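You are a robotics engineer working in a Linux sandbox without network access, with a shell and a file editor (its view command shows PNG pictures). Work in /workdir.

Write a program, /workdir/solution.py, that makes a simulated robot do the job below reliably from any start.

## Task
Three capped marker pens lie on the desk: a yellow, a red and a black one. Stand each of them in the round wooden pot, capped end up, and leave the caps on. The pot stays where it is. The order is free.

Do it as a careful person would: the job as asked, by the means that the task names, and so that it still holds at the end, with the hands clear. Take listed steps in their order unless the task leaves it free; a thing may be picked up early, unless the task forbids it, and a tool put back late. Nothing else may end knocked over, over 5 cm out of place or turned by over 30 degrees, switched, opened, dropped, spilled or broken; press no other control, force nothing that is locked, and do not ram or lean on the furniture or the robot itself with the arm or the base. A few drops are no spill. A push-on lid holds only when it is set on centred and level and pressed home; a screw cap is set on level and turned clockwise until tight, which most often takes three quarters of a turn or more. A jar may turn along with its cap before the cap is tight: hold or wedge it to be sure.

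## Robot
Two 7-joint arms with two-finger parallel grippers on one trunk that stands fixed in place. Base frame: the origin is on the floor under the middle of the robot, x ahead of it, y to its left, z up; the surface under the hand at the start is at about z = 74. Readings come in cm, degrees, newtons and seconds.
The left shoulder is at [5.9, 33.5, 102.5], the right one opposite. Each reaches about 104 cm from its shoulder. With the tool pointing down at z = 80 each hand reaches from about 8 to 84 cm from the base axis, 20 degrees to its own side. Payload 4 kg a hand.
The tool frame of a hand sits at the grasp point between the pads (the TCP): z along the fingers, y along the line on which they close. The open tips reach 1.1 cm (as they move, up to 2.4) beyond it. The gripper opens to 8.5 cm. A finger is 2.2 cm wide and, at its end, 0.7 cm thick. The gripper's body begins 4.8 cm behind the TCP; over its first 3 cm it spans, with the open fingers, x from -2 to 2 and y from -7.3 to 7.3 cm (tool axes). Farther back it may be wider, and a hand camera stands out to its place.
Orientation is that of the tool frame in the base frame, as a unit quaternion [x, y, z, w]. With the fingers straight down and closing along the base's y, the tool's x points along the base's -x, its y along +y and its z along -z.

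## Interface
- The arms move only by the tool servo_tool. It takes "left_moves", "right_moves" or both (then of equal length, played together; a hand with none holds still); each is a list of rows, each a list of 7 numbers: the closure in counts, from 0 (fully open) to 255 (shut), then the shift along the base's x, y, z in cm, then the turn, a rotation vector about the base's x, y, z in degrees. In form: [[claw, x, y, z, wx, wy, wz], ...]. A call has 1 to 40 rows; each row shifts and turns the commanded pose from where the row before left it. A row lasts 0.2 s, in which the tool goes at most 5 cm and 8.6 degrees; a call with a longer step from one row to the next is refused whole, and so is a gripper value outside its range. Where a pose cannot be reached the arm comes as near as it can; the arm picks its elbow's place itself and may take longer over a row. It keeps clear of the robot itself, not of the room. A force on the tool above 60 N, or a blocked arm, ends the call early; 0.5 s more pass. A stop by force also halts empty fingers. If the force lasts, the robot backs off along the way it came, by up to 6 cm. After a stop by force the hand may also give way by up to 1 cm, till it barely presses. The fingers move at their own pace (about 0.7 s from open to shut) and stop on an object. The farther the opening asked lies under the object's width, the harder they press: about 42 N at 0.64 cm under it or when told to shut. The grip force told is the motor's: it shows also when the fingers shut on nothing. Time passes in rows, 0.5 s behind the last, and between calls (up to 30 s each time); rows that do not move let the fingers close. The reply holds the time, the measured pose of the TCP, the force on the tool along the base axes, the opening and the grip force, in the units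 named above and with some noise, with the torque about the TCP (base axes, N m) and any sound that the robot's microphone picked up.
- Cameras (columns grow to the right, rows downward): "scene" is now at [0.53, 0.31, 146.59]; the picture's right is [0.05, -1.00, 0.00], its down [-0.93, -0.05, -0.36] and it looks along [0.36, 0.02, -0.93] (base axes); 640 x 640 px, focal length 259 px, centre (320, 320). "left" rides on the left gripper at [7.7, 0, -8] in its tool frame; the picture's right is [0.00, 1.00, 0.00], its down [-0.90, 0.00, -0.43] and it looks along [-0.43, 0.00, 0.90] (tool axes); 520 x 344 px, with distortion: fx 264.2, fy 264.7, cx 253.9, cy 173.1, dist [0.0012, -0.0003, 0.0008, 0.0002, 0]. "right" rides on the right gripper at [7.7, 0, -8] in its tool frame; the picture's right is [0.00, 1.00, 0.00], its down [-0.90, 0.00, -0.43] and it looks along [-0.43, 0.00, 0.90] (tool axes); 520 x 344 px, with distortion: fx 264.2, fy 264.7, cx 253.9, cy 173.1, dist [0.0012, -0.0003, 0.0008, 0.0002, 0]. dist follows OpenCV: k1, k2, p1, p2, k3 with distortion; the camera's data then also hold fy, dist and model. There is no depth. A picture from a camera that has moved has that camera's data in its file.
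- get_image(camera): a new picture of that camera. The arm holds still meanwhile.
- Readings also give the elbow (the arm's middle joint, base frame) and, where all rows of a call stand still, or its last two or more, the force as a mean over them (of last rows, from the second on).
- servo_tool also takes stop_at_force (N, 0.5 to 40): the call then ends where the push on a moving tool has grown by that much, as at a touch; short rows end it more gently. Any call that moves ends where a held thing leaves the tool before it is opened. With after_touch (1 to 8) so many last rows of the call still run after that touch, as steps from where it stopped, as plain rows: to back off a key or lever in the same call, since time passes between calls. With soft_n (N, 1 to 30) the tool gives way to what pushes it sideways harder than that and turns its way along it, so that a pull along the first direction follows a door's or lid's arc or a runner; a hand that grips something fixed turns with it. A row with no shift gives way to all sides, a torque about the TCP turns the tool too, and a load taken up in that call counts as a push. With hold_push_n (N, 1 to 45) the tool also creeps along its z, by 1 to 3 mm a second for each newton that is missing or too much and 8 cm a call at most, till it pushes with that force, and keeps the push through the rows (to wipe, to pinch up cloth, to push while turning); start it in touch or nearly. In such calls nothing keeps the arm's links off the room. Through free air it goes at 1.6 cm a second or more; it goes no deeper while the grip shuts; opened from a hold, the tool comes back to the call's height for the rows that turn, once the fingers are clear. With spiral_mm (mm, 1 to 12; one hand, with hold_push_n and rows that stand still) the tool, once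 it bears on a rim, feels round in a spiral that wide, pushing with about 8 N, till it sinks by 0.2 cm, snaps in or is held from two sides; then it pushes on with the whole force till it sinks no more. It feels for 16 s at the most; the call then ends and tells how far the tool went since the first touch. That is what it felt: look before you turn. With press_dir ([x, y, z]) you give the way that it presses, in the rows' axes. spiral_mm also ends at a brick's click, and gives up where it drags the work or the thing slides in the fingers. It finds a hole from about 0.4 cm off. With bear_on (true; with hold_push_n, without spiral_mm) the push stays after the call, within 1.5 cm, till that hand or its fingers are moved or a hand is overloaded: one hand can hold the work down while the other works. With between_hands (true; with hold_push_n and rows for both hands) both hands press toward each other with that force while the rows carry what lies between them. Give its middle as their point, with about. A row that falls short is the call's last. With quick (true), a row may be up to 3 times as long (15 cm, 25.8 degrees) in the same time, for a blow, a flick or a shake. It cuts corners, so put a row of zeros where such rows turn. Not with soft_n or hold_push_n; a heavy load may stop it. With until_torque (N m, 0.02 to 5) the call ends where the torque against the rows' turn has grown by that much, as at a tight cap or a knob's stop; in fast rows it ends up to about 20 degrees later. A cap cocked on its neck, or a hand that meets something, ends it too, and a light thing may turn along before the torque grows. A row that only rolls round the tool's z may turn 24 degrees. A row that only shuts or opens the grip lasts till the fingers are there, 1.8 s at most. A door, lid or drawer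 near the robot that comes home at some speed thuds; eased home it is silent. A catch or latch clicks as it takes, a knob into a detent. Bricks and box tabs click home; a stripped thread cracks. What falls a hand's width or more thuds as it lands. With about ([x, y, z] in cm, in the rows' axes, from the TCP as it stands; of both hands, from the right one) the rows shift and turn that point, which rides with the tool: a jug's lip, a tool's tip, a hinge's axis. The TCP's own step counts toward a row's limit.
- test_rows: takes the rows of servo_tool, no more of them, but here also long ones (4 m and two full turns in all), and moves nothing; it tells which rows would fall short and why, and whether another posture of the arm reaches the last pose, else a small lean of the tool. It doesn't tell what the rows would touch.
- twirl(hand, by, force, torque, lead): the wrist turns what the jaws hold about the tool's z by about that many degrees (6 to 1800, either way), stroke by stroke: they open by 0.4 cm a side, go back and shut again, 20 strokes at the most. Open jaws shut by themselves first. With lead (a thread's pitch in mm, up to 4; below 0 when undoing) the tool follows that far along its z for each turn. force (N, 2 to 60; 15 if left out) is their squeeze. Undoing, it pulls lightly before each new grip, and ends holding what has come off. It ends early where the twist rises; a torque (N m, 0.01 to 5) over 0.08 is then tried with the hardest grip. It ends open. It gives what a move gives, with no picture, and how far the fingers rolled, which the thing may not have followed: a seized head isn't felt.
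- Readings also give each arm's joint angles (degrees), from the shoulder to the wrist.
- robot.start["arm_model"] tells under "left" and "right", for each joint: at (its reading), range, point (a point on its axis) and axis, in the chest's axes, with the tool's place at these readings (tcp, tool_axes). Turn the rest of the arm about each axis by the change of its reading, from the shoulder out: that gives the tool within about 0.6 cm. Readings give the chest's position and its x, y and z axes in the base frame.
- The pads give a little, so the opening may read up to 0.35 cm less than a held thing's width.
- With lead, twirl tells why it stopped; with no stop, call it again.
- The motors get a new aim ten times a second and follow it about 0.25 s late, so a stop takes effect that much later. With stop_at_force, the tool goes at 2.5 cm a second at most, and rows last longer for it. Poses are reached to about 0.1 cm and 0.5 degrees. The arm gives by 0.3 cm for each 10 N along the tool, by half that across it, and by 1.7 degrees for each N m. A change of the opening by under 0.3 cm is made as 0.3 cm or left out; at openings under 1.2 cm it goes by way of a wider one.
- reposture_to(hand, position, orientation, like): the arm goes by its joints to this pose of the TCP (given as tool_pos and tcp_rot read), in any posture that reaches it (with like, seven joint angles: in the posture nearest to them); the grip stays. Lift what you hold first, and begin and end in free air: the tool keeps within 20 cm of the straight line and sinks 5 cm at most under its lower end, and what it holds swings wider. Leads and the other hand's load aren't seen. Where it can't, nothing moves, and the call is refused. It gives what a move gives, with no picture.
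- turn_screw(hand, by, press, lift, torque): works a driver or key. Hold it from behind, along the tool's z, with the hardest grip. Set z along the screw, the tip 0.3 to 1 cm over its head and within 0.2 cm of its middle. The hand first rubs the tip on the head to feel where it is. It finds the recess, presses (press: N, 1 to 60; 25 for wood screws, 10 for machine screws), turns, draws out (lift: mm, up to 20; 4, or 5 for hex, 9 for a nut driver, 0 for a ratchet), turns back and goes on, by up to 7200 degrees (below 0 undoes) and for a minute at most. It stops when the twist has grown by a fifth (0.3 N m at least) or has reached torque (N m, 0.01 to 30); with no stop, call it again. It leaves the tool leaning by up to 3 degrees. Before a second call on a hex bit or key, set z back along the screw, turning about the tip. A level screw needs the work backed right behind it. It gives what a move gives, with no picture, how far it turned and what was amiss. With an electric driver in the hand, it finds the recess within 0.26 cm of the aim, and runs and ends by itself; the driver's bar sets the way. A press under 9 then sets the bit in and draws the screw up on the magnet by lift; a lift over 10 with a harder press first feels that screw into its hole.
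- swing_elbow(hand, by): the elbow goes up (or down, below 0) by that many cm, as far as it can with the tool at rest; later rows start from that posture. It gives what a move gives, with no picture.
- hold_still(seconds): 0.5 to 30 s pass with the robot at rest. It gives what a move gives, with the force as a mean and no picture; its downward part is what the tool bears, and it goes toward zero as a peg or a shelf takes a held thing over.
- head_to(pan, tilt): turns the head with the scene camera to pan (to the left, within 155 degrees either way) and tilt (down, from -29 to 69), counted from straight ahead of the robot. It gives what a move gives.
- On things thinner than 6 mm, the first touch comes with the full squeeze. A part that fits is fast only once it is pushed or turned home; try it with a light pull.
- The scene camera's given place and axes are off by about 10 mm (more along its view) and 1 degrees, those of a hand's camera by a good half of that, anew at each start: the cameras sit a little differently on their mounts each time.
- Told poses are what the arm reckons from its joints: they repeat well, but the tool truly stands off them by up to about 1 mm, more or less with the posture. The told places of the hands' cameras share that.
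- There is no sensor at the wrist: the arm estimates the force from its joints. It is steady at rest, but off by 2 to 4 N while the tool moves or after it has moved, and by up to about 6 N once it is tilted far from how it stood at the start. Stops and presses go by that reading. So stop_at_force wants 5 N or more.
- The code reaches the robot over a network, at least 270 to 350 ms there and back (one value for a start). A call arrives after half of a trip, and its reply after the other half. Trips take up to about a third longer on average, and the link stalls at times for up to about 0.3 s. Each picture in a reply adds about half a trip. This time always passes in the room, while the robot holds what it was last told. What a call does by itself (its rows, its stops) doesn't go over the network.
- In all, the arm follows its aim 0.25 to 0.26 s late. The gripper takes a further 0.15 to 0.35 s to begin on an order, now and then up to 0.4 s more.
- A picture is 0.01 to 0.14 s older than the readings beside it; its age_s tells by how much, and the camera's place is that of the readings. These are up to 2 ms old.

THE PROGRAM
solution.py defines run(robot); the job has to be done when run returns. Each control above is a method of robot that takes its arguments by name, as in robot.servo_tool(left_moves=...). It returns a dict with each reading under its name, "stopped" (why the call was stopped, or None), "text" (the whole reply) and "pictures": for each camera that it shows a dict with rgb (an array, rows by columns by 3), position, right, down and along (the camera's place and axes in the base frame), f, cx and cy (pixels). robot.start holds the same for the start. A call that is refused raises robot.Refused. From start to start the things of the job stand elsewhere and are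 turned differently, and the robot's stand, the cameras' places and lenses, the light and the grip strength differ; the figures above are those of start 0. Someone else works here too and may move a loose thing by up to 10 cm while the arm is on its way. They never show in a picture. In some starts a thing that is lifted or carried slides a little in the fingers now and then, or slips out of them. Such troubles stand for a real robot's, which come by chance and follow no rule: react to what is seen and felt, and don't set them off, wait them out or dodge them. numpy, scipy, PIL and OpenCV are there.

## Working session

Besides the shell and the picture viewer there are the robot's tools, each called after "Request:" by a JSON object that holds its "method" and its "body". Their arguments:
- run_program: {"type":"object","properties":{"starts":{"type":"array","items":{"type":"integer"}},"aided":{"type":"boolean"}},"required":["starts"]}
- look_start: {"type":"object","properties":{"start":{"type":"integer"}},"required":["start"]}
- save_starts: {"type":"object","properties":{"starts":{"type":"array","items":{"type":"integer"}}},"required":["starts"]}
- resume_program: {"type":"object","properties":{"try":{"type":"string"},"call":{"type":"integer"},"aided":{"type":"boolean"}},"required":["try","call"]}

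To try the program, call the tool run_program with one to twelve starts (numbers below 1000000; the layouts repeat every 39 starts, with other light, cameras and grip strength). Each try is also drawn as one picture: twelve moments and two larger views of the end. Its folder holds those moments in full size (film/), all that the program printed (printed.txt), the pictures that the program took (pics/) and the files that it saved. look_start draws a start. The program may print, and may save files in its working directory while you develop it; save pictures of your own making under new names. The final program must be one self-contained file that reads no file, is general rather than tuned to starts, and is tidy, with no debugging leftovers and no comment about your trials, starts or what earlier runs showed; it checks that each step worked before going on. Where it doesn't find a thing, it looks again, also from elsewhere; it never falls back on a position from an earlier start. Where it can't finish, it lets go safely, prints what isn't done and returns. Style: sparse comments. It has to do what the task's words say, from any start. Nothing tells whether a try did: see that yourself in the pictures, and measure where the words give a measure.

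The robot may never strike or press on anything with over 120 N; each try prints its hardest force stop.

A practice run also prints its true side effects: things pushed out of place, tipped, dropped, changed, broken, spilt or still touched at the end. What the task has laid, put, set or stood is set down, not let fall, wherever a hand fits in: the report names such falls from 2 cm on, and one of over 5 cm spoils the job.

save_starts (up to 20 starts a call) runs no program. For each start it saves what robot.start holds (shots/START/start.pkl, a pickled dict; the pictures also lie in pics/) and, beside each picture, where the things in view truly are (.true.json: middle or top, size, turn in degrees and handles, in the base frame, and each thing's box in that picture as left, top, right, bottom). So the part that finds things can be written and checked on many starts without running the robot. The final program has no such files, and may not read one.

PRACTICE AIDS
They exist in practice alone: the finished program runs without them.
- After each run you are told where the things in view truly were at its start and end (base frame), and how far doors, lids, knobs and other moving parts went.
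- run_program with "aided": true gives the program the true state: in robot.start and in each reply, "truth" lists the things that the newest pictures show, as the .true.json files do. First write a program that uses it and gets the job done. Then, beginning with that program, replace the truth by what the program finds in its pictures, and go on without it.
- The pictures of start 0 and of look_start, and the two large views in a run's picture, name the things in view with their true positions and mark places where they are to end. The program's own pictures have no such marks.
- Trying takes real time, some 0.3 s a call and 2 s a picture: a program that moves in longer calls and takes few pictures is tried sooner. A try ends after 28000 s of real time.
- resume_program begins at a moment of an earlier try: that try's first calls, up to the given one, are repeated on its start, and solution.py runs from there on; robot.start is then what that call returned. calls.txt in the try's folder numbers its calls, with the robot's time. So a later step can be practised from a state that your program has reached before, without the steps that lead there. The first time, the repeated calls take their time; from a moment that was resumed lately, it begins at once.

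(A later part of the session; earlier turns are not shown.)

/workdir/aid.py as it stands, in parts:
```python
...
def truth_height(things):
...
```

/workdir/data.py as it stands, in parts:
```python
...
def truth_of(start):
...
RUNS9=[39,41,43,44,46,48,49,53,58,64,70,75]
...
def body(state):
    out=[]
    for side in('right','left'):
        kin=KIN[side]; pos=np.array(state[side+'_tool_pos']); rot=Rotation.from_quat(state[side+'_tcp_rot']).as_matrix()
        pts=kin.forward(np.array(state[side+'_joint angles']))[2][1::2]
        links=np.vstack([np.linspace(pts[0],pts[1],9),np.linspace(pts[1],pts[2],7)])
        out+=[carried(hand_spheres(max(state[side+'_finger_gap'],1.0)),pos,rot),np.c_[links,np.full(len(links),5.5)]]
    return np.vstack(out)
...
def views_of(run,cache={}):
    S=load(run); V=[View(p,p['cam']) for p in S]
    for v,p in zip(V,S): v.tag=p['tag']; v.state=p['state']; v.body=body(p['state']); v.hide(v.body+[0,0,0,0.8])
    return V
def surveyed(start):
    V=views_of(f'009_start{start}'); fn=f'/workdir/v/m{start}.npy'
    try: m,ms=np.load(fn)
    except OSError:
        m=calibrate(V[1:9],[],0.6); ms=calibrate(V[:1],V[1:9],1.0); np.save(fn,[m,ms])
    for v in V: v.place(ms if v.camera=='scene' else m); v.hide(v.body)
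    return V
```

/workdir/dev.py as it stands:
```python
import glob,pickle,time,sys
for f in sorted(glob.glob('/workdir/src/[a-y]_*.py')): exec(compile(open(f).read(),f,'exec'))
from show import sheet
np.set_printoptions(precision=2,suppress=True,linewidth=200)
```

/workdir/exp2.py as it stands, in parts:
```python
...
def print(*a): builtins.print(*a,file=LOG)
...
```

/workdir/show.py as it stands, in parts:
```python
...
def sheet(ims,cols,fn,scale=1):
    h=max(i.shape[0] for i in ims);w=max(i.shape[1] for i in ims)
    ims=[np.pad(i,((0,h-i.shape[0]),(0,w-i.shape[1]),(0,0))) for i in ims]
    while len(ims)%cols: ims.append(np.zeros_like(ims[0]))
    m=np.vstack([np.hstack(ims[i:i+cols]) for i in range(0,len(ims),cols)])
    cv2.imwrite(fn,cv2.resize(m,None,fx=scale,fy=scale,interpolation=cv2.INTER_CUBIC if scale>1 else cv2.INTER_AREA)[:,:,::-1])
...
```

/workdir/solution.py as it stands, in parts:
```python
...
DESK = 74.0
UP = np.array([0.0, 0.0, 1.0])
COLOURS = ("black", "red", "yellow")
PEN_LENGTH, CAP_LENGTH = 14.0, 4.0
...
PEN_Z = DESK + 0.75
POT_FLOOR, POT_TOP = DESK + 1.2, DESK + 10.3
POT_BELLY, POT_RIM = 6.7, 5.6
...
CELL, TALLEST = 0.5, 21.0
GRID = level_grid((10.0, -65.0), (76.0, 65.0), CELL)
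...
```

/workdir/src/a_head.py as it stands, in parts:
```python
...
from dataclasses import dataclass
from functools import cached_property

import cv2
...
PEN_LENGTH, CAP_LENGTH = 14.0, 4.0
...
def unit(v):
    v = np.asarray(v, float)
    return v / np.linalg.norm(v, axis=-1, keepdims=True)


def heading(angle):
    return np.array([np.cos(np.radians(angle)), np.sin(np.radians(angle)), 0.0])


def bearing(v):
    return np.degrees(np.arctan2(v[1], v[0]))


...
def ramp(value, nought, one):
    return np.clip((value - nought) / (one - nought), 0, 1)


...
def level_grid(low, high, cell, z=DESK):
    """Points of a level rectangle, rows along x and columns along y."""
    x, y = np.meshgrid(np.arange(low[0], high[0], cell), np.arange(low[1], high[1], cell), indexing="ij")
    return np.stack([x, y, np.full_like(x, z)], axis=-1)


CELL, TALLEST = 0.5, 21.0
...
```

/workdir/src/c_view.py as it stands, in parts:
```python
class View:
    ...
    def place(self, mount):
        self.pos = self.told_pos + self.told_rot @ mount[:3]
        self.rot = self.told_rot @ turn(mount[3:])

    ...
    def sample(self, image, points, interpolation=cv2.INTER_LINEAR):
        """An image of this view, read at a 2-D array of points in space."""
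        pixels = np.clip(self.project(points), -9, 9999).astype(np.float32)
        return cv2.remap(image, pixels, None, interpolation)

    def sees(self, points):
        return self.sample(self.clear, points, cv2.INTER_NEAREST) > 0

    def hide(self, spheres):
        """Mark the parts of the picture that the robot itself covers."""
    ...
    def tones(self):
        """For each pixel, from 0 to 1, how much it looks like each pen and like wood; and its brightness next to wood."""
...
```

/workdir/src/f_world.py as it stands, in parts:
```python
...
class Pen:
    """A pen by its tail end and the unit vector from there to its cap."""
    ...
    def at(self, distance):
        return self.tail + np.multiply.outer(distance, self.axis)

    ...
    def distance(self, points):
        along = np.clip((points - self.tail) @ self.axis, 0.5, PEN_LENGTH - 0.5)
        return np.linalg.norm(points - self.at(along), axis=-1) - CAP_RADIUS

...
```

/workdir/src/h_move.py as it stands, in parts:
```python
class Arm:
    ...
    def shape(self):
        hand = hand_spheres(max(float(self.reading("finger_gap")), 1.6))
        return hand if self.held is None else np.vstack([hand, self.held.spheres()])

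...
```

```bash
cd /workdir && cat > src/d_find.py <<'E'


FINE = 0.25


def radii(reach, cell=FINE):
    span = np.arange(-int(reach / cell) - 1, int(reach / cell) + 2) * cell
    return np.hypot(*np.meshgrid(span, span))


def spread(image, mask):
    """The mean of an image under a mask, at every place."""
    return cv2.filter2D(np.float32(image), -1, np.float32(mask / mask.sum()), borderType=cv2.BORDER_CONSTANT)


def blend(layers, seen):
    return (np.array(layers) * seen).sum(axis=0) / np.maximum(np.sum(seen, axis=0), 1)


def peak(score):
    return np.unravel_index(np.argmax(score), score.shape)


def desk_plane(z, cell=FINE):
    return level_grid(GRID[0, 0], GRID[-1, -1] + CELL, cell, z)


def spot_pot(views):
    """Roughly where the pot is: the one round patch of wood whose grain crosses the desk's."""
    plane = desk_plane(DESK + 5.5)
    grain = []
    for view in views:
        shade = cv2.GaussianBlur(view.sample(view.tones["shade"], plane), (0, 0), 0.8)
        wood = cv2.erode(view.sample(view.tones["wood"], plane), np.ones((5, 5)))
        grain.append(ramp(np.abs(np.gradient(shade, axis=1)), 0.015, 0.06) * wood)
    grain = ramp(spread(blend(grain, [view.sees(plane) for view in views]), radii(1) <= 1), 0.1, 0.45)
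    score = spread(grain, radii(6.5) <= 6.5) - 0.5 * spread(grain, np.abs(radii(10) - 9) <= 1)
    return (fit_pot(views, plane[peak(score)])[0] if score.max() > 0.3 else None), score


def fit_pot(views, guess):
    """The middle of the pot's mouth, a dark disc in a lighter ring, and the contrast between the two."""
    plane = level_grid(guess - 11, guess + 11, 0.1, POT_TOP - 2)
    seen = [view.sees(plane) for view in views]
    light = blend([np.minimum(view.sample(view.tones["light"], plane), 0.8) for view in views], seen)
    wood = blend([view.sample(view.tones["wood"], plane) for view in views], seen)
    pens = blend([view.sample(view.tones["red"] + view.tones["yellow"], plane) for view in views], seen)
    radius = radii(5.2, 0.1)
    ring, throat = (radius > 4.0) & (radius < 5.2), (radius > 1.5) & (radius < 3.6)
    score = spread(light * wood + pens * 0.5, ring) - spread(light * (1 - pens) + pens * 0.5, throat)
    score[np.linalg.norm((plane - guess)[..., :2], axis=-1) > 5] = -1
    return np.r_[plane[peak(score)][:2], DESK], score.max()


def behind_pot(pot, eye, points):
    hidden = np.zeros(points.shape[:-1], bool)
    if pot is not None:
        for z, radius in ((DESK + 2.5, POT_BELLY), (DESK + 6.0, POT_BELLY), (POT_TOP - 0.5, POT_RIM)):
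            share = (z - points[..., 2:]) / (eye[2] - points[..., 2:] + 1e-6)
            crossing = points + share * (eye - points)
            hidden |= (share[..., 0] > 0) & (np.linalg.norm((crossing - pot)[..., :2], axis=-1) < radius)
    return hidden


def strips(view, tone, pens, along, across):
    """A tone of the view, read along and across each of some pens, and the points of their axes where it was read."""
    tails, axes = (np.array([getattr(pen, name) for pen in pens])[:, None] for name in ("tail", "axis"))
    spine = tails + along[:, None] * axes
    points = spine[:, :, None] + across[:, None] * unit(np.cross(axes, spine - view.pos))[:, :, None]
    return view.sample(view.tones[tone], points.reshape(len(pens), -1, 3)).reshape(points.shape[:-1]), spine


def likeness(views, pens, pot=None, start=0.0):
    """For each of some guesses at one pen, from -1 to 1, how well the views show it there, from `start` to its cap."""
    along = np.r_[-0.8, -0.4, np.linspace(start + 0.2, PEN_LENGTH - 0.2, 16), PEN_LENGTH + 0.4, PEN_LENGTH + 0.8]
    within = (along > 0) & (along < PEN_LENGTH)
    weights = np.where(within, 1.0, 1.5) * ((along > 0) | (start == 0))
    total, count = 0.0, 0.0
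    for view in views:
        tone, spine = strips(view, pens[0].colour, pens, along, np.array([-1.3, -0.95, -0.5, 0.0, 0.5, 0.95, 1.3]))
        core, flanks = tone[..., 2:5].mean(axis=-1), tone[..., [0, 1, 5, 6]].mean(axis=-1)
        seen = view.sees(spine) & ~behind_pot(pot, view.pos, spine)
        total += (np.where(within, core - flanks, -core) * weights * seen).sum(axis=1)
        count += (seen & within).sum(axis=1)
    return total / np.maximum(count, 9)


def lying(colour, middle, angle):
    return Pen(colour, np.r_[middle[:2], PEN_Z] - heading(angle) * PEN_LENGTH / 2, heading(angle))


def spot_pens(views, colour, pot, near=None):
    """(score, pen) for the bars of a colour that lie on the desk, best first; either end may be the cap."""
    plane = desk_plane(PEN_Z) if near is None else level_grid(near - 20, near + 20, FINE, PEN_Z)
    seen = [view.sees(plane) & ~behind_pot(pot, view.pos, plane) for view in views]
    tone, wood = (blend([view.sample(view.tones[name], plane) for view in views], seen) for name in (colour, "wood"))
    x, y = np.meshgrid(*[np.arange(-9, 9.01, FINE)] * 2, indexing="ij")
    angles, scores = np.arange(0, 180, 4), []
    for cos, sin, _ in map(heading, angles):
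        along, across = np.abs(x * cos + y * sin), y * cos - x * sin
        core, ends = (along < 6.8) & (np.abs(across) < 0.45), (np.abs(along - 8.2) < 0.7) & (np.abs(across) < 0.45)
        flanks = [(along < 6.8) & (np.abs(across - side) < 0.4) for side in (-1.5, 1.5)]
        score = spread(tone, core) - 0.5 * spread(tone, ends) - np.maximum(*(spread(tone, flank) for flank in flanks))
        scores.append(score * (0.3 + 0.7 * spread(wood, flanks[0] | flanks[1])) if colour == "black" else score)
    angles, score, found = angles[np.argmax(scores, axis=0)], np.max(scores, axis=0), []
    while score.max() > 0.1 and len(found) < 4:
        index = peak(score)
        found.append((score[index], lying(colour, plane[index], angles[index])))
        score[found[-1][1].distance(plane) < 3] = 0
    return found


def settle(views, pen, pot):
    """The place near a guess where a lying pen matches the views best, and how well."""
    steps = np.stack(np.meshgrid(*[np.linspace(-1, 1, 5)] * 3), axis=-1).reshape(-1, 3)
    for reach in (0.8, 0.4, 0.2, 0.1):
        side, angle = np.cross(UP, pen.axis), bearing(pen.axis)
        pens = [lying(pen.colour, pen.middle + a * pen.axis + b * side / 2, angle + 4 * c) for a, b, c in steps * reach]
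        scores = likeness(views, pens, pot)
        a, b, c = np.average(steps, axis=0, weights=np.exp((scores - scores.max()) / 0.01)) * reach
        pen = lying(pen.colour, pen.middle + a * pen.axis + b * side / 2, angle + 4 * c)
    return pen, likeness(views, [pen], pot)[0]


def cap_excess(views, pen, pot):
    """How much thicker the pen is toward the end taken for its cap than toward the other."""
    along, across = np.arange(0.05, PEN_LENGTH, 0.1), np.arange(-1.2, 1.21, 0.05)
    widths, weights = [], []
    for view in views:
        tone, spine = (part[0] for part in strips(view, pen.colour, [pen], along, across))
        seen = view.sees(spine[None])[0] & ~behind_pot(pot, view.pos, spine)
        middle = len(across) // 2
        halves = [np.minimum.accumulate(np.where(np.arange(middle) < 8, 1, half), axis=1)
                  for half in (tone[:, middle + 1:], tone[:, middle - 1::-1])]
        widths.append((halves[0] + halves[1]).sum(axis=1) * 0.05)
        weights.append(seen * seen[::-1] * (30 / np.linalg.norm(spine - view.pos, axis=1)) ** 2)
    return widths, weights
E
python3 - <<'E'
exec(open('/workdir/data.py').read())
for s in RUNS9:
    V=surveyed(s); pot,pens,off,T=truth_of(s)
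    g,sc=spot_pot(V[:1]); P=desk_plane(0); far=np.linalg.norm((P-pot)[...,:2],axis=-1)>10
    print(s,'pot',(g-pot)[:2],'%.2f %.2f'%(sc.max(),sc[far].max()),(fit_pot(V[1:9],g)[0]-pot)[:2],end=' ')
    for c in COLOURS:
        t=time.time(); F=spot_pens(V[:1],c,g); p=F[0][1]
        q,l=settle(V[1:9],p,g); q0,l0=settle(V[:1],p,g)
        print('|',c[0],'%.2f %.2f'%(F[0][0],F[1][0] if len(F)>1 else 0),'sc %.2f'%l0,(q0.middle-pens[c].middle)[:2],'hd %.2f'%l,(q.middle-pens[c].middle)[:2],end=' ')
    print('%.1f'%(time.time()-t))
E
```

```text
39 pot [-0.15 -0.3 ] 0.81 0.28 [-0.05 -0.1 ] | b 0.73 0.47 sc 0.75 [-0.06 -0.23] hd 0.82 [ 0.01 -0.29] | r 0.96 0.19 sc 0.82 [-0.11 -0.11] hd 0.98 [-0.06 -0.24] | y 0.96 0.20 sc 0.88 [-0.13 -0.03] hd 0.99 [-0.08  0.02] 1.1
41 pot [-0.2   0.35] 0.64 0.31 [-0.2   0.15] | b 0.76 0.42 sc 0.64 [-0.11 -0.16] hd 0.87 [-0.13  0.21] | r 0.97 0.20 sc 0.78 [-0.33  0.19] hd 0.96 [-0.3   0.24] | y 0.96 0.18 sc 0.82 [-0.35  0.14] hd 0.97 [-0.32  0.18] 1.1
43 pot [ 0.35 -0.15] 0.73 0.37 [ 0.15 -0.35] | b 0.73 0.51 sc 0.63 [-0.03 -0.33] hd 0.88 [ 0.12 -0.21] | r 0.92 0.18 sc 0.83 [ 0.08 -0.11] hd 0.98 [ 0.09 -0.12] | y 0.97 0.21 sc 0.87 [ 0.06 -0.04] hd 0.97 [0.08 0.03] 1.1
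44 pot [0.05 0.15] 0.79 0.31 [-0.05  0.05] | b 0.73 0.46 sc 0.63 [ 0.38 -0.13] hd 0.84 [ 0.13 -0.15] | r 0.93 0.19 sc 0.90 [0.1  0.01] hd 0.96 [ 0.11 -0.05] | y 0.96 0.21 sc 0.92 [0.15 0.1 ] hd 0.98 [0.1  0.25] 1.1
46 pot [ 0.2 -0. ] 0.76 0.32 [ 0.1 -0. ] | b 0.59 0.41 sc 0.56 [ 0.4  -0.27] hd 0.87 [ 0.17 -0.29] | r 0.95 0.17 sc 0.82 [0.28 0.04] hd 0.96 [ 0.21 -0.13] | y 0.98 0.32 sc 0.89 [0.25 0.26] hd 0.94 [0.2  0.29] 1.1
48 pot [-0.35 -0.  ] 0.65 0.35 [-0.25 -0.  ] | b 0.74 0.48 sc 0.72 [-0.18 -0.21] hd 0.88 [-0.09 -0.22] | r 0.97 0.21 sc 0.93 [-0.14 -0.13] hd 0.96 [-0.13 -0.18] | y 0.95 0.54 sc 0.94 [-0.13 -0.06] hd 0.88 [-0.1  -0.04] 1.2
49 pot [-0.1  0.2] 0.68 0.26 [-0.1  0.1] | b 0.78 0.44 sc 0.63 [-0.08 -0.04] hd 0.86 [0.08 0.06] | r 0.98 0.20 sc 0.87 [-0.03  0.19] hd 0.97 [-0.04  0.02] | y 0.95 0.24 sc 0.88 [-0.07  0.2 ] hd 0.97 [-0.07  0.19] 1.2
53 pot [-0.25  0.1 ] 0.74 0.31 [-0.05  0.1 ] | b 0.70 0.54 sc 0.61 [-0.14 -0.21] hd 0.89 [ 0.06 -0.05] | r 0.97 0.20 sc 0.87 [0.02 0.06] hd 0.98 [0.03 0.02] | y 0.97 0.20 sc 0.87 [0.02 0.23] hd 0.97 [0.01 0.18] 1.3
58 pot [ 0.15 -0.2 ] 0.79 0.36 [-0.05 -0.1 ] | b 0.73 0.56 sc 0.65 [-0.1  -0.29] hd 0.85 [ 0.03 -0.24] | r 0.99 0.20 sc 0.89 [ 0.01 -0.12] hd 0.96 [ 0.01 -0.16] | y 0.94 0.20 sc 0.82 [ 0.1  -0.05] hd 0.98 [ 0.05 -0.04] 1.3
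64 pot [-0.1 -0.2] 0.72 0.32 [-0.2 -0.1] | b 0.61 0.50 sc 0.54 [ 0.18 -0.19] hd 0.86 [ 0.   -0.29] | r 0.97 0.19 sc 0.83 [-0.09 -0.25] hd 0.97 [-0.03 -0.19] | y 0.97 0.20 sc 0.88 [-0.06 -0.12] hd 0.98 [-0.07  0.  ] 1.2
70 pot [-0.05 -0.05] 0.79 0.28 [-0.15 -0.05] | b 0.65 0.47 sc 0.63 [ 0.08 -0.22] hd 0.84 [ 0.12 -0.17] | r 0.97 0.21 sc 0.88 [ 0.04 -0.01] hd 0.98 [ 0.06 -0.05] | y 0.96 0.19 sc 0.83 [0.05 0.11] hd 0.95 [-0.01  0.15] 1.2
75 pot [ 0.  -0.2] 0.80 0.34 [-0.2 -0.2] | b 0.61 0.53 sc 0.53 [-0.24 -0.22] hd 0.86 [-0.04 -0.3 ] | r 0.94 0.19 sc 0.84 [-0.1  -0.11] hd 0.97 [-0.09 -0.21] | y 0.93 0.20 sc 0.75 [-0.08 -0.02] hd 0.97 [-0.09 -0.05] 1.2
```

```bash
cd /workdir && python3 - <<'E'
exec(open('/workdir/data.py').read())
along=np.arange(0.05,14,0.1)
def stat(W,Wt):
    w=(np.array(W)*Wt).sum(0)/np.maximum(np.sum(Wt,0),1e-6); m=lambda a,b:w[(along>a)&(along<b)].mean()
    return np.array([m(.7,2),m(2,3.6),m(4.4,6),m(8,9.6),m(10.4,12),m(12,13.3)])
for s in RUNS9[:6]:
    V=surveyed(s); pot,pens,off,T=truth_of(s)
    print(s,end=' ')
    for c in COLOURS:
        q,l=settle(V[1:9],pens[c],pot); print(c[0],stat(*cap_excess(V[1:9],q,pot)),end=' ')
    print()
for s in (0,1,2,3,6,7):
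    V=views_of(f'008_start{s}'); pot,pens,off,T=truth_of(s)
    for v in V:
        if v.tag=='hover' and v.camera!='scene':
            v.hide(v.body[:0])
            pos=np.array(v.state[v.camera+'_tool_pos'])
            F=[(f[0],f[1]) for c in COLOURS for f in spot_pens([v],c,pot,pos)[:1]]; sc,p=min(F,key=lambda f:f[1].distance(pos-UP*5))
            if np.linalg.norm(p.tail-pos)<np.linalg.norm(p.at(14)-pos): p=Pen(p.colour,p.at(14),-p.axis)
            q,l=settle([v],p,pot); print(s,p.colour[0],'%.2f %.2f'%(sc,l),stat(*cap_excess([v],q,pot)),end=' | ')
    print()
E
```

```text
39 b [1.32 1.29 1.33 1.54 1.81 1.8 ] r [1.34 1.34 1.35 1.36 1.57 1.56] y [1.39 1.39 1.37 1.38 1.58 1.58] 
41 b [1.32 1.35 1.35 1.43 1.83 1.78] r [1.35 1.36 1.34 1.36 1.56 1.56] y [1.35 1.36 1.36 1.36 1.56 1.55] 
43 b [1.25 1.25 1.25 1.37 1.72 1.73] r [1.33 1.32 1.32 1.35 1.55 1.56] y [1.32 1.34 1.33 1.34 1.53 1.54] 
44 b [1.21 1.23 1.26 1.45 1.85 1.89] r [1.36 1.36 1.36 1.37 1.58 1.59] y [1.32 1.33 1.34 1.33 1.52 1.52] 
46 b [1.18 1.2  1.23 1.36 1.74 1.75] r [1.33 1.33 1.35 1.36 1.56 1.57] y [1.32 1.33 1.34 1.33 1.52 1.51] 
48 b [1.22 1.23 1.28 1.42 1.75 1.7 ] r [1.31 1.31 1.31 1.33 1.54 1.55] y [1.36 1.36 1.36 1.33 1.5  1.5 ] 
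0 r 1.00 0.97 [1.33 1.34 1.34 1.37 1.56 1.56] | 0 b 0.74 0.93 [1.76 1.69 1.42 1.3  1.32 1.26] | 0 b 0.99 0.98 [1.31 1.44 1.39 1.33 1.62 1.65] | 0 y 0.98 0.87 [1.57 1.58 1.39 1.38 1.38 1.39] | 0 y 1.00 0.97 [1.35 1.37 1.36 1.36 1.55 1.54] | 
1 r 0.94 0.90 [1.14 1.15 1.16 1.19 1.35 1.19] | 1 b 0.76 0.79 [0.88 1.09 1.11 1.15 1.38 1.4 ] | 1 y 0.93 0.91 [1.28 1.3  1.12 1.11 1.11 1.03] | 1 y 0.94 0.89 [0.98 1.13 1.15 1.17 1.35 1.34] | 
2 r 0.97 0.92 [1.38 1.38 1.37 1.39 1.59 1.6 ] | 2 b 0.82 0.88 [1.35 1.37 1.36 1.46 1.7  1.75] | 2 y 0.99 0.92 [1.38 1.38 1.37 1.39 1.6  1.61] | 
3 r 1.00 1.00 [1.32 1.32 1.31 1.33 1.53 1.53] | 3 b 0.79 0.95 [1.26 1.3  1.32 1.36 1.59 1.62] | 3 y 0.99 1.00 [1.33 1.35 1.33 1.34 1.56 1.55] | 
6 r 1.00 0.96 [1.35 1.36 1.37 1.38 1.58 1.58] | 6 b 0.78 0.93 [1.34 1.37 1.39 1.41 1.72 1.76] | 6 y 1.00 1.00 [1.3  1.3  1.3  1.33 1.51 1.49] | 6 y 0.99 0.97 [1.3  1.3  1.35 1.38 1.59 1.59] | 
7 r 1.00 0.99 [1.33 1.34 1.33 1.35 1.55 1.55] | 7 b 0.81 0.96 [1.25 1.3  1.34 1.39 1.64 1.68] | 7 y 0.97 0.87 [1.52 1.53 1.36 1.32 1.32 1.32] | 7 y 0.93 0.99 [1.3  1.3  1.32 1.33 1.51 1.53] | 
```

```bash
cd /workdir && python3 - <<'E'
s=open('src/d_find.py').read()
a=s.index('def cap_excess')
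s=s[:a]+'''def cap_step(views, pen, pot):
    """The step that both edges of a pen show where its cap should begin, less the one they show at the other end."""
    near = np.linspace(0.4, 1.6, 13)
    along = np.r_[PEN_LENGTH - CAP_LENGTH + near, PEN_LENGTH - CAP_LENGTH - near, CAP_LENGTH - near, CAP_LENGTH + near]
    steps, weights = [], []
    for view in views:
        edges = []
        for side in (-1, 1):
            tone, spine = strips(view, pen.colour, [pen], along, side * np.arange(0.3, 1.2, 0.04))
            edges.append(np.minimum.accumulate(np.maximum(tone[0], np.arange(tone.shape[2]) < 2), axis=1).sum(axis=1))
        widths = np.reshape(edges, (2, 2, 2, -1)).mean(axis=-1) * 0.04
        if (view.sees(spine) & ~behind_pot(pot, view.pos, spine)).all() and likeness([view], [pen], pot)[0] > 0.5:
            step = widths[..., 0] - widths[..., 1]
            steps.append(np.maximum(step.sum(axis=0) - np.maximum(np.abs(step[0] - step[1]) - 0.08, 0), 0))
            weights.append(np.linalg.norm(pen.middle - view.pos) ** -2)
    return np.average(steps, axis=0, weights=weights) @ [1, -1] if steps else 0.0


def map_clutter(views):
    """A bound on the height of what stands on the desk, and where the desk is bare.

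    Space is free where some view looks through it at bare wood or at a pattern that lies flat.
    """
    plane = desk_plane(DESK + 0.25)
    seen = [view.sees(plane) for view in views]
    wood = [(view.sample(view.tones["wood"], plane) > 0.5) & sees for view, sees in zip(views, seen)]
    bare = np.sum(wood, axis=0) >= np.maximum(0.55 * np.sum(seen, axis=0), 1)
    labels = ndimage.label(ndimage.binary_opening(bare, radii(0.5) <= 0.5))[0]
    bare = labels == np.argmax(np.bincount(labels[labels > 0], minlength=1))
    bare = cv2.morphologyEx(np.uint8(bare), cv2.MORPH_CLOSE, np.uint8(radii(1.3) <= 1.3)) > 0
    front = np.argmax(bare.mean(axis=1) > 0.3)

    shades = [cv2.GaussianBlur(view.sample(view.tones["shade"], plane), (0, 0), 1.0) for view in views]
    details = [shade - cv2.GaussianBlur(shade, (0, 0), 3.0) for shade in shades]
    power = [cv2.GaussianBlur(detail ** 2, (0, 0), 4.0) + 2e-4 for detail in details]
    agreed = np.zeros((len(views), *bare.shape), int)
    for i, j in combinations(range(len(views)), 2):
        shared = cv2.GaussianBlur(details[i] * details[j], (0, 0), 4.0) / np.sqrt(power[i] * power[j])
        agreed[[i, j]] += (shared > 0.8) & seen[i] & seen[j]

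    height = np.full(GRID.shape[:2], TALLEST)
    for view, wooden, votes in zip(views, wood, agreed):
        free = wooden & bare | ndimage.binary_erosion(votes >= 2, radii(0.75) <= 0.75)
        free[:front + 2] = True
        free = cv2.morphologyEx(np.uint8(free), cv2.MORPH_CLOSE, np.uint8(radii(0.5) <= 0.5))
        for level in np.arange(0, TALLEST, CELL):
            hit = view.pos + (GRID - view.pos) * (view.pos[2] - DESK) / (view.pos[2] - DESK - level)
            index = np.float32((hit - GRID[0, 0])[..., 1::-1] / FINE)
            height[(cv2.remap(free, index, None, cv2.INTER_NEAREST) > 0) & (height > level)] = level
    height[:front // 2 + 2] = 0
    slim = ndimage.grey_opening(height, footprint=radii(1.3, CELL) <= 1.3)
    return np.where((slim == 0) & (height <= 3), 0, height), bare[::2, ::2]
'''
open('src/d_find.py','w').write(s)
s=open('src/a_head.py').read()
s=s.replace('from functools import cached_property','from functools import cached_property\nfrom itertools import combinations')
open('src/a_head.py','w').write(s)
E
python3 - <<'E'
exec(open('/workdir/data.py').read())
ims=[]
for s in RUNS9:
    V=surveyed(s); pot,pens,off,T=truth_of(s)
    print(s,end=' ')
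    for c in COLOURS:
        q,l=settle(V[1:9],pens[c],pot); print(c[0],'%.2f'%cap_step(V[1:9],q,pot),end=' ')
    t=time.time(); H,b=map_clutter(V[:9]); print(round(time.time()-t,1))
    im=cv2.applyColorMap(np.uint8(np.sqrt(H/21)*255),cv2.COLORMAP_JET)[...,::-1].copy(); im[b&(H==0)]=(200,200,200); im[~b&(H==0)]=(90,90,90)
    Ht,_=truth_height(T); e=(Ht>0)^ndimage.binary_erosion(Ht>0); im[e]=(255,0,255)
    ims.append(im[::-1,::-1])
sheet(ims,3,'v/a.png',2)
E
```

```text
39 b 0.24 r 0.21 y 0.18 0.6
41 b 0.21 r 0.17 y 0.19 0.5
43 b 0.17 r 0.20 y 0.18 0.5
44 b 0.31 r 0.20 y 0.18 0.5
46 b 0.27 r 0.18 y 0.18 0.5
48 b 0.25 r 0.21 y 0.16 0.5
49 b 0.20 r 0.18 y 0.21 0.5
53 b 0.24 r 0.19 y 0.19 0.5
58 b 0.25 r 0.21 y 0.19 0.5
64 b 0.28 r 0.20 y 0.19 0.5
70 b 0.23 r 0.21 y 0.14 0.6
75 b 0.22 r 0.19 y 0.20 0.5
```

View /workdir/v/a.png

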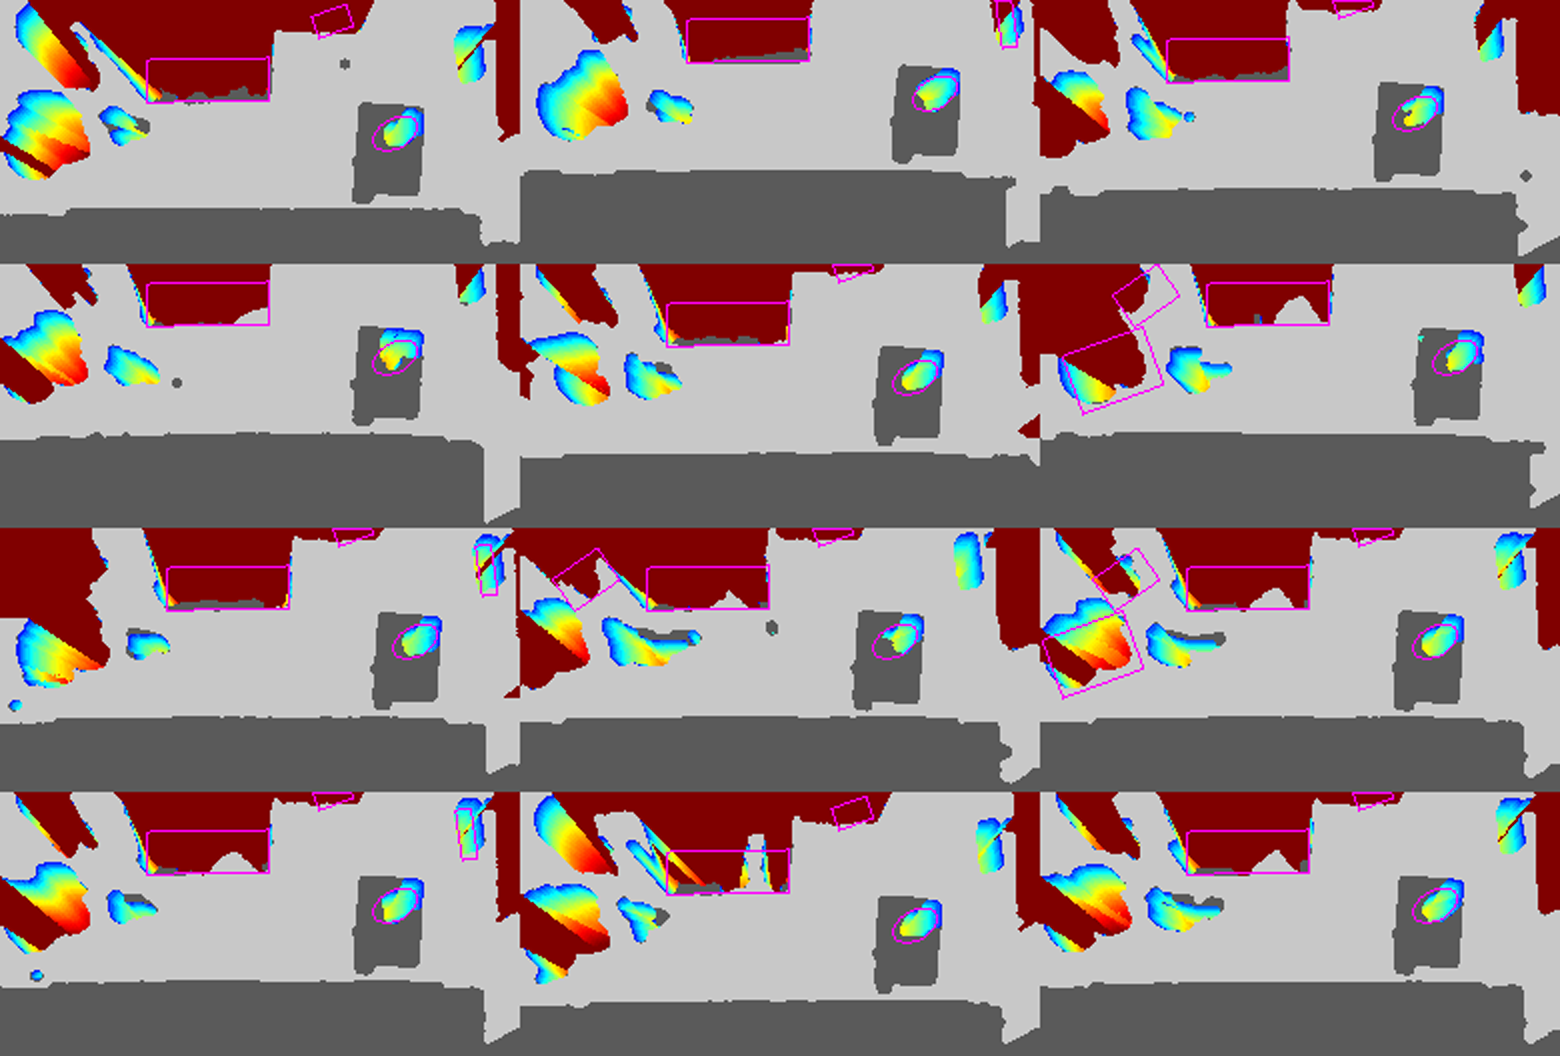

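```bash
cd /workdir && python3 - <<'E'
s=open('src/d_find.py').read()
s=s.replace('def map_clutter(views):','def map_clutter(views, pot):')
s=s.replace('''    seen = [view.sees(plane) for view in views]
    wood = [(view.sample(view.tones["wood"], plane) > 0.5) & sees for view, sees in zip(views, seen)]
    bare = np.sum(wood, axis=0) >= np.maximum(0.55 * np.sum(seen, axis=0), 1)
''','''    seen = np.array([view.sees(plane) & ~behind_pot(pot, view.pos, plane) for view in views])
    wood = seen & [view.sample(view.tones["wood"], plane) > 0.5 for view in views]
    glare = ~wood & [view.sample(view.tones["light"], plane) > 0.85 for view in views]
    under_pot = np.linalg.norm((plane - pot)[..., :2], axis=-1) < POT_BELLY + 1
    bare = under_pot | (wood.sum(axis=0) >= np.maximum(0.55 * (seen & ~glare).sum(axis=0), 1))
''')
s=s.replace('''        free = wooden & bare | ndimage.binary_erosion(votes >= 2, radii(0.75) <= 0.75)
        free[:front + 2] = True
        free = cv2.morphologyEx(np.uint8(free), cv2.MORPH_CLOSE, np.uint8(radii(0.5) <= 0.5))
''','''        free = wooden & bare
        free[:front + 2] = True
        free = cv2.morphologyEx(np.uint8(free), cv2.MORPH_CLOSE, np.uint8(radii(0.5) <= 0.5))
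        free |= cv2.erode(free | (votes >= 2), np.uint8(radii(1.5) <= 1.5))
''')
s=s.replace('''    height[:front // 2 + 2] = 0
''','''    height[:front // 2 + 2] = height[under_pot[::2, ::2]] = 0
''')
open('src/d_find.py','w').write(s)
E
cat > t4.py <<'E'
exec(open('/workdir/data.py').read())
ims=[]
for s in RUNS9:
    V=surveyed(s); pot,pens,off,T=truth_of(s)
    H,b=map_clutter(V[:9],pot)
    im=cv2.applyColorMap(np.uint8(np.sqrt(H/21)*255),cv2.COLORMAP_JET)[...,::-1].copy(); im[b&(H==0)]=(200,200,200); im[~b&(H==0)]=(90,90,90)
    Ht,_=truth_height(T); e=(Ht>0)^ndimage.binary_erosion(Ht>0); im[e]=(255,0,255)
    ims.append(im[::-1,::-1])
sheet(ims,3,'v/a.png',1.7)
E
python3 t4.py
```

```text
(no output)
```

View /workdir/v/a.png

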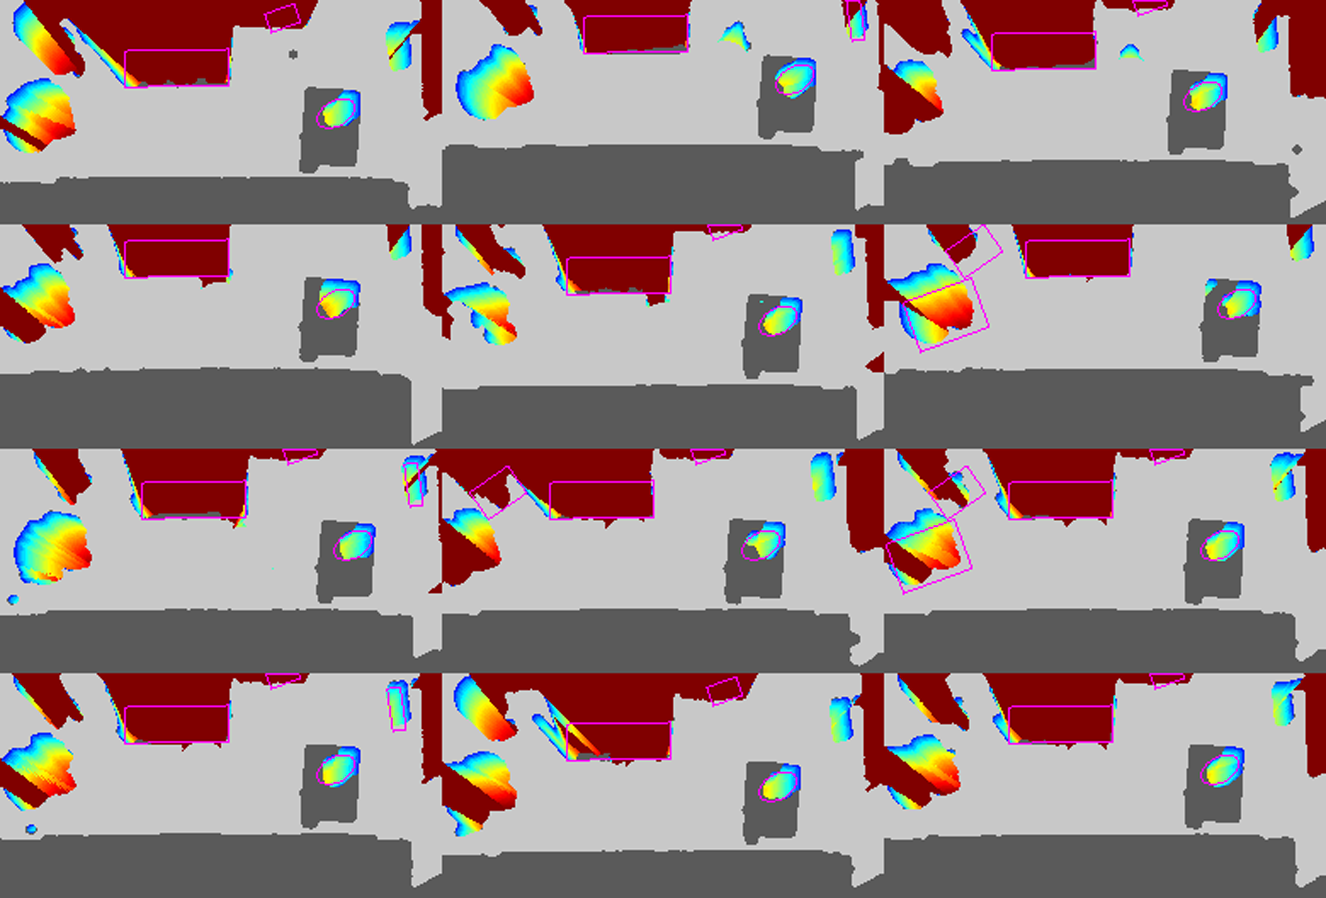

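```bash
cd /workdir && for s in 0 1 2 3 5 6 7 9 11 12; do echo "$s: $(grep 'in hand' runs/008_start$s/log.txt | python3 -c "
import sys,re
for l in sys.stdin:
    t,a=[list(map(float,x.split())) for x in re.findall(r'\[(.*?)\]',l)[:2]]
    if max(map(abs,t))>0.12: print(l.split()[2],t,end='; ')
")"; done; grep -h -B1 -A2 '!' runs/008_start{5,9,11}/log.txt | cut -c1-200; cat runs/008_start9/printed.txt | head
```

```text
0: lifted [-0.06, -0.04, 0.15]; beside [0.08, 0.08, -0.19]; above [-0.01, -0.15, 0.14]; down [0.05, 0.26, -0.06]; down [0.16, -0.05, -0.09]; beside [-0.05, -0.16, 0.04]; above [0.02, 0.15, -0.06]; 
1: beside [0.05, -0.15, -0.07]; above [-0.13, 0.18, 0.0]; down [0.14, -0.14, 0.09]; beside [0.11, -0.18, -0.04]; above [0.08, 0.03, -0.17]; down [-0.04, 0.1, 0.14]; lifted [-0.15, 0.01, 0.0]; beside [0.08, -0.19, -0.12]; 
2: beside [-0.03, 0.03, -0.14]; down [0.08, -0.22, 0.06]; down [0.01, 0.13, 0.05]; 
3: lifted [0.05, 0.18, 0.11]; down [-0.07, 0.1, 0.23]; lifted [-0.01, -0.01, 0.14]; beside [0.06, 0.33, -0.12]; above [-0.01, -0.14, 0.01]; lifted [-0.04, 0.19, 0.15]; beside [-0.02, 0.0, -0.14]; 
5: lifted [-0.07, 0.3, 0.08]; beside [0.12, -0.15, -0.06]; lifted [0.1, -0.2, 0.03]; beside [-0.04, 0.16, -0.0]; 
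6: down [0.07, 0.13, -0.11]; lifted [-0.07, 0.07, 0.13]; beside [0.05, -0.03, -0.19]; down [-0.1, -0.06, 0.22]; 
7: lifted [0.07, 0.23, 0.03]; beside [-0.13, -0.02, 0.04]; lifted [-0.05, 0.16, 0.08]; beside [0.04, -0.16, -0.01]; above [-0.1, -0.04, 0.19]; 
9: lifted [-0.15, 0.09, 0.09]; above [0.11, 0.06, -0.23]; down [-0.03, 0.01, 0.15]; beside [-0.15, 0.18, 0.05]; above [0.09, -0.19, -0.04]; 
11: lifted [-0.06, -0.2, 0.15]; beside [-0.14, -0.02, -0.05]; above [0.18, 0.13, -0.12]; down [-0.08, -0.24, 0.14]; lifted [-0.01, -0.07, 0.14]; beside [-0.17, -0.07, 0.24]; 
12: lifted [-0.04, 0.15, 0.18]; 
  in hand above tail [-0.07  0.02  0.04] axis [ 0. -0. -0.] gap 1.48 42.1 42.5
   ! servo_tool stopped in row 14 (right hand): the force on the tool changed by as much as was asked; the commanded pose now lies on the row's line, as far along as the tool got [] 53.0
  touch False True [0.01 0.04 0.03] [0.3 6.7 2.6]
  in hand down tail [ 0.1   0.   -0.03] axis [-0.    0.    0.01] gap 1.48 41.8 53.0
--
  in hand above tail [-0.04  0.09 -0.03] axis [ 0. -0. -0.] gap 1.6 42.1 101.3
   ! servo_tool stopped in row 15 (right hand): the force on the tool changed by as much as was asked; the commanded pose now lies on the row's line, as far along as the tool got [] 113.6
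  touch False True [ 0.02  0.02 -0.03] [0.3 4.7 2.2]
  in hand down tail [-0.    0.01  0.07] axis [ 0.01 -0.   -0.01] gap 1.6 41.9 113.6
--
  stand Stand(toward=np.float64(75.0), side=np.float64(175.0), out=1.1, cost=np.float64(0.7368680030151893))
   ! reposture_to stopped (right hand): the held thing left the tool; the commanded pose is now the measured one [] 167.2
TROUBLE the yellow pen slipped out of the fingers 167.2 [array([44.72, 15.31, 87.24]), array([ 38.03,  41.98, 109.04])]
  PEN MOVED look yellow 5.7 [44.93 26.03 74.6 ] [-0.23 -0.97  0.02] 176.9
--
  in hand above tail [ 0.11  0.06 -0.23] axis [-0.02 -0.    0.02] gap 1.52 34.4 42.8
   ! servo_tool stopped in row 14 (right hand): the force on the tool changed by as much as was asked; the commanded pose now lies on the row's line, as far along as the tool got [] 53.4
  touch False True [-0.01  0.01  0.02] [-5.9 -1.1 -0.5]
  in hand down tail [-0.03  0.01  0.15] axis [ 0.01 -0.   -0.01] gap 1.52 34.4 53.4
--
  in hand above tail [ 0.09 -0.19 -0.04] axis [-0.01  0.02  0.01] gap 1.59 35.2 102.5
   ! servo_tool stopped in row 15 (right hand): the force on the tool changed by as much as was asked; the commanded pose now lies on the row's line, as far along as the tool got [] 115.0
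  touch False True [ 0.03 -0.04 -0.03] [-6.9  1.  -1.1]
  in hand down tail [0.02 0.09 0.01] axis [-0.   -0.01  0.  ] gap 1.59 34.8 115.0
--
  stand Stand(toward=np.float64(75.0), side=np.float64(175.0), out=1.1, cost=np.float64(0.749718843184592))
   ! reposture_to stopped (right hand): the held thing left the tool; the commanded pose is now the measured one [] 169.8
TROUBLE the yellow pen slipped out of the fingers 169.8 [array([44.05, 14.3 , 81.36]), array([ 38.05,  42.01, 108.98])]
--
  in hand above tail [ 0.18  0.13 -0.12] axis [-0.01 -0.01  0.01] gap 1.53 32.9 62.7
   ! servo_tool stopped in row 15 (right hand): the force on the tool changed by as much as was asked; the commanded pose now lies on the row's line, as far along as the tool got [] 73.4
  touch False True [ 0.02 -0.04 -0.01] [-0.6 -3.4  4.9]
  in hand down tail [-0.08 -0.24  0.14] axis [ 0.01  0.02 -0.01] gap 1.53 32.7 73.4
--
  in hand above tail [ 0.01 -0.03 -0.09] axis [-0.    0.01  0.  ] gap 1.6 32.3 118.2
   ! servo_tool stopped in row 13 (right hand): the force on the tool changed by as much as was asked; the commanded pose now lies on the row's line, as far along as the tool got [] 130.0
  touch False True [-0.04  0.02 -0.01] [ 0.2 -2.7  4.7]
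  in hand down tail [0.02 0.07 0.04] axis [ 0.   -0.01 -0.  ] gap 1.6 32.3 130.0
--
  in hand above tail [ 0.07 -0.   -0.11] axis [-0.01  0.01  0.01] gap 1.6 32.8 189.3
   ! servo_tool stopped in row 13 (right hand): the force on the tool changed by as much as was asked; the commanded pose now lies on the row's line, as far along as the tool got [] 201.3
  touch False True [-0.04 -0.01 -0.04] [ 1.6 -2.1  4.8]
  PEN MOVED down red 1.0 [34.84 -6.54 75.48] [-0.32  0.28  0.9 ] 201.3
```

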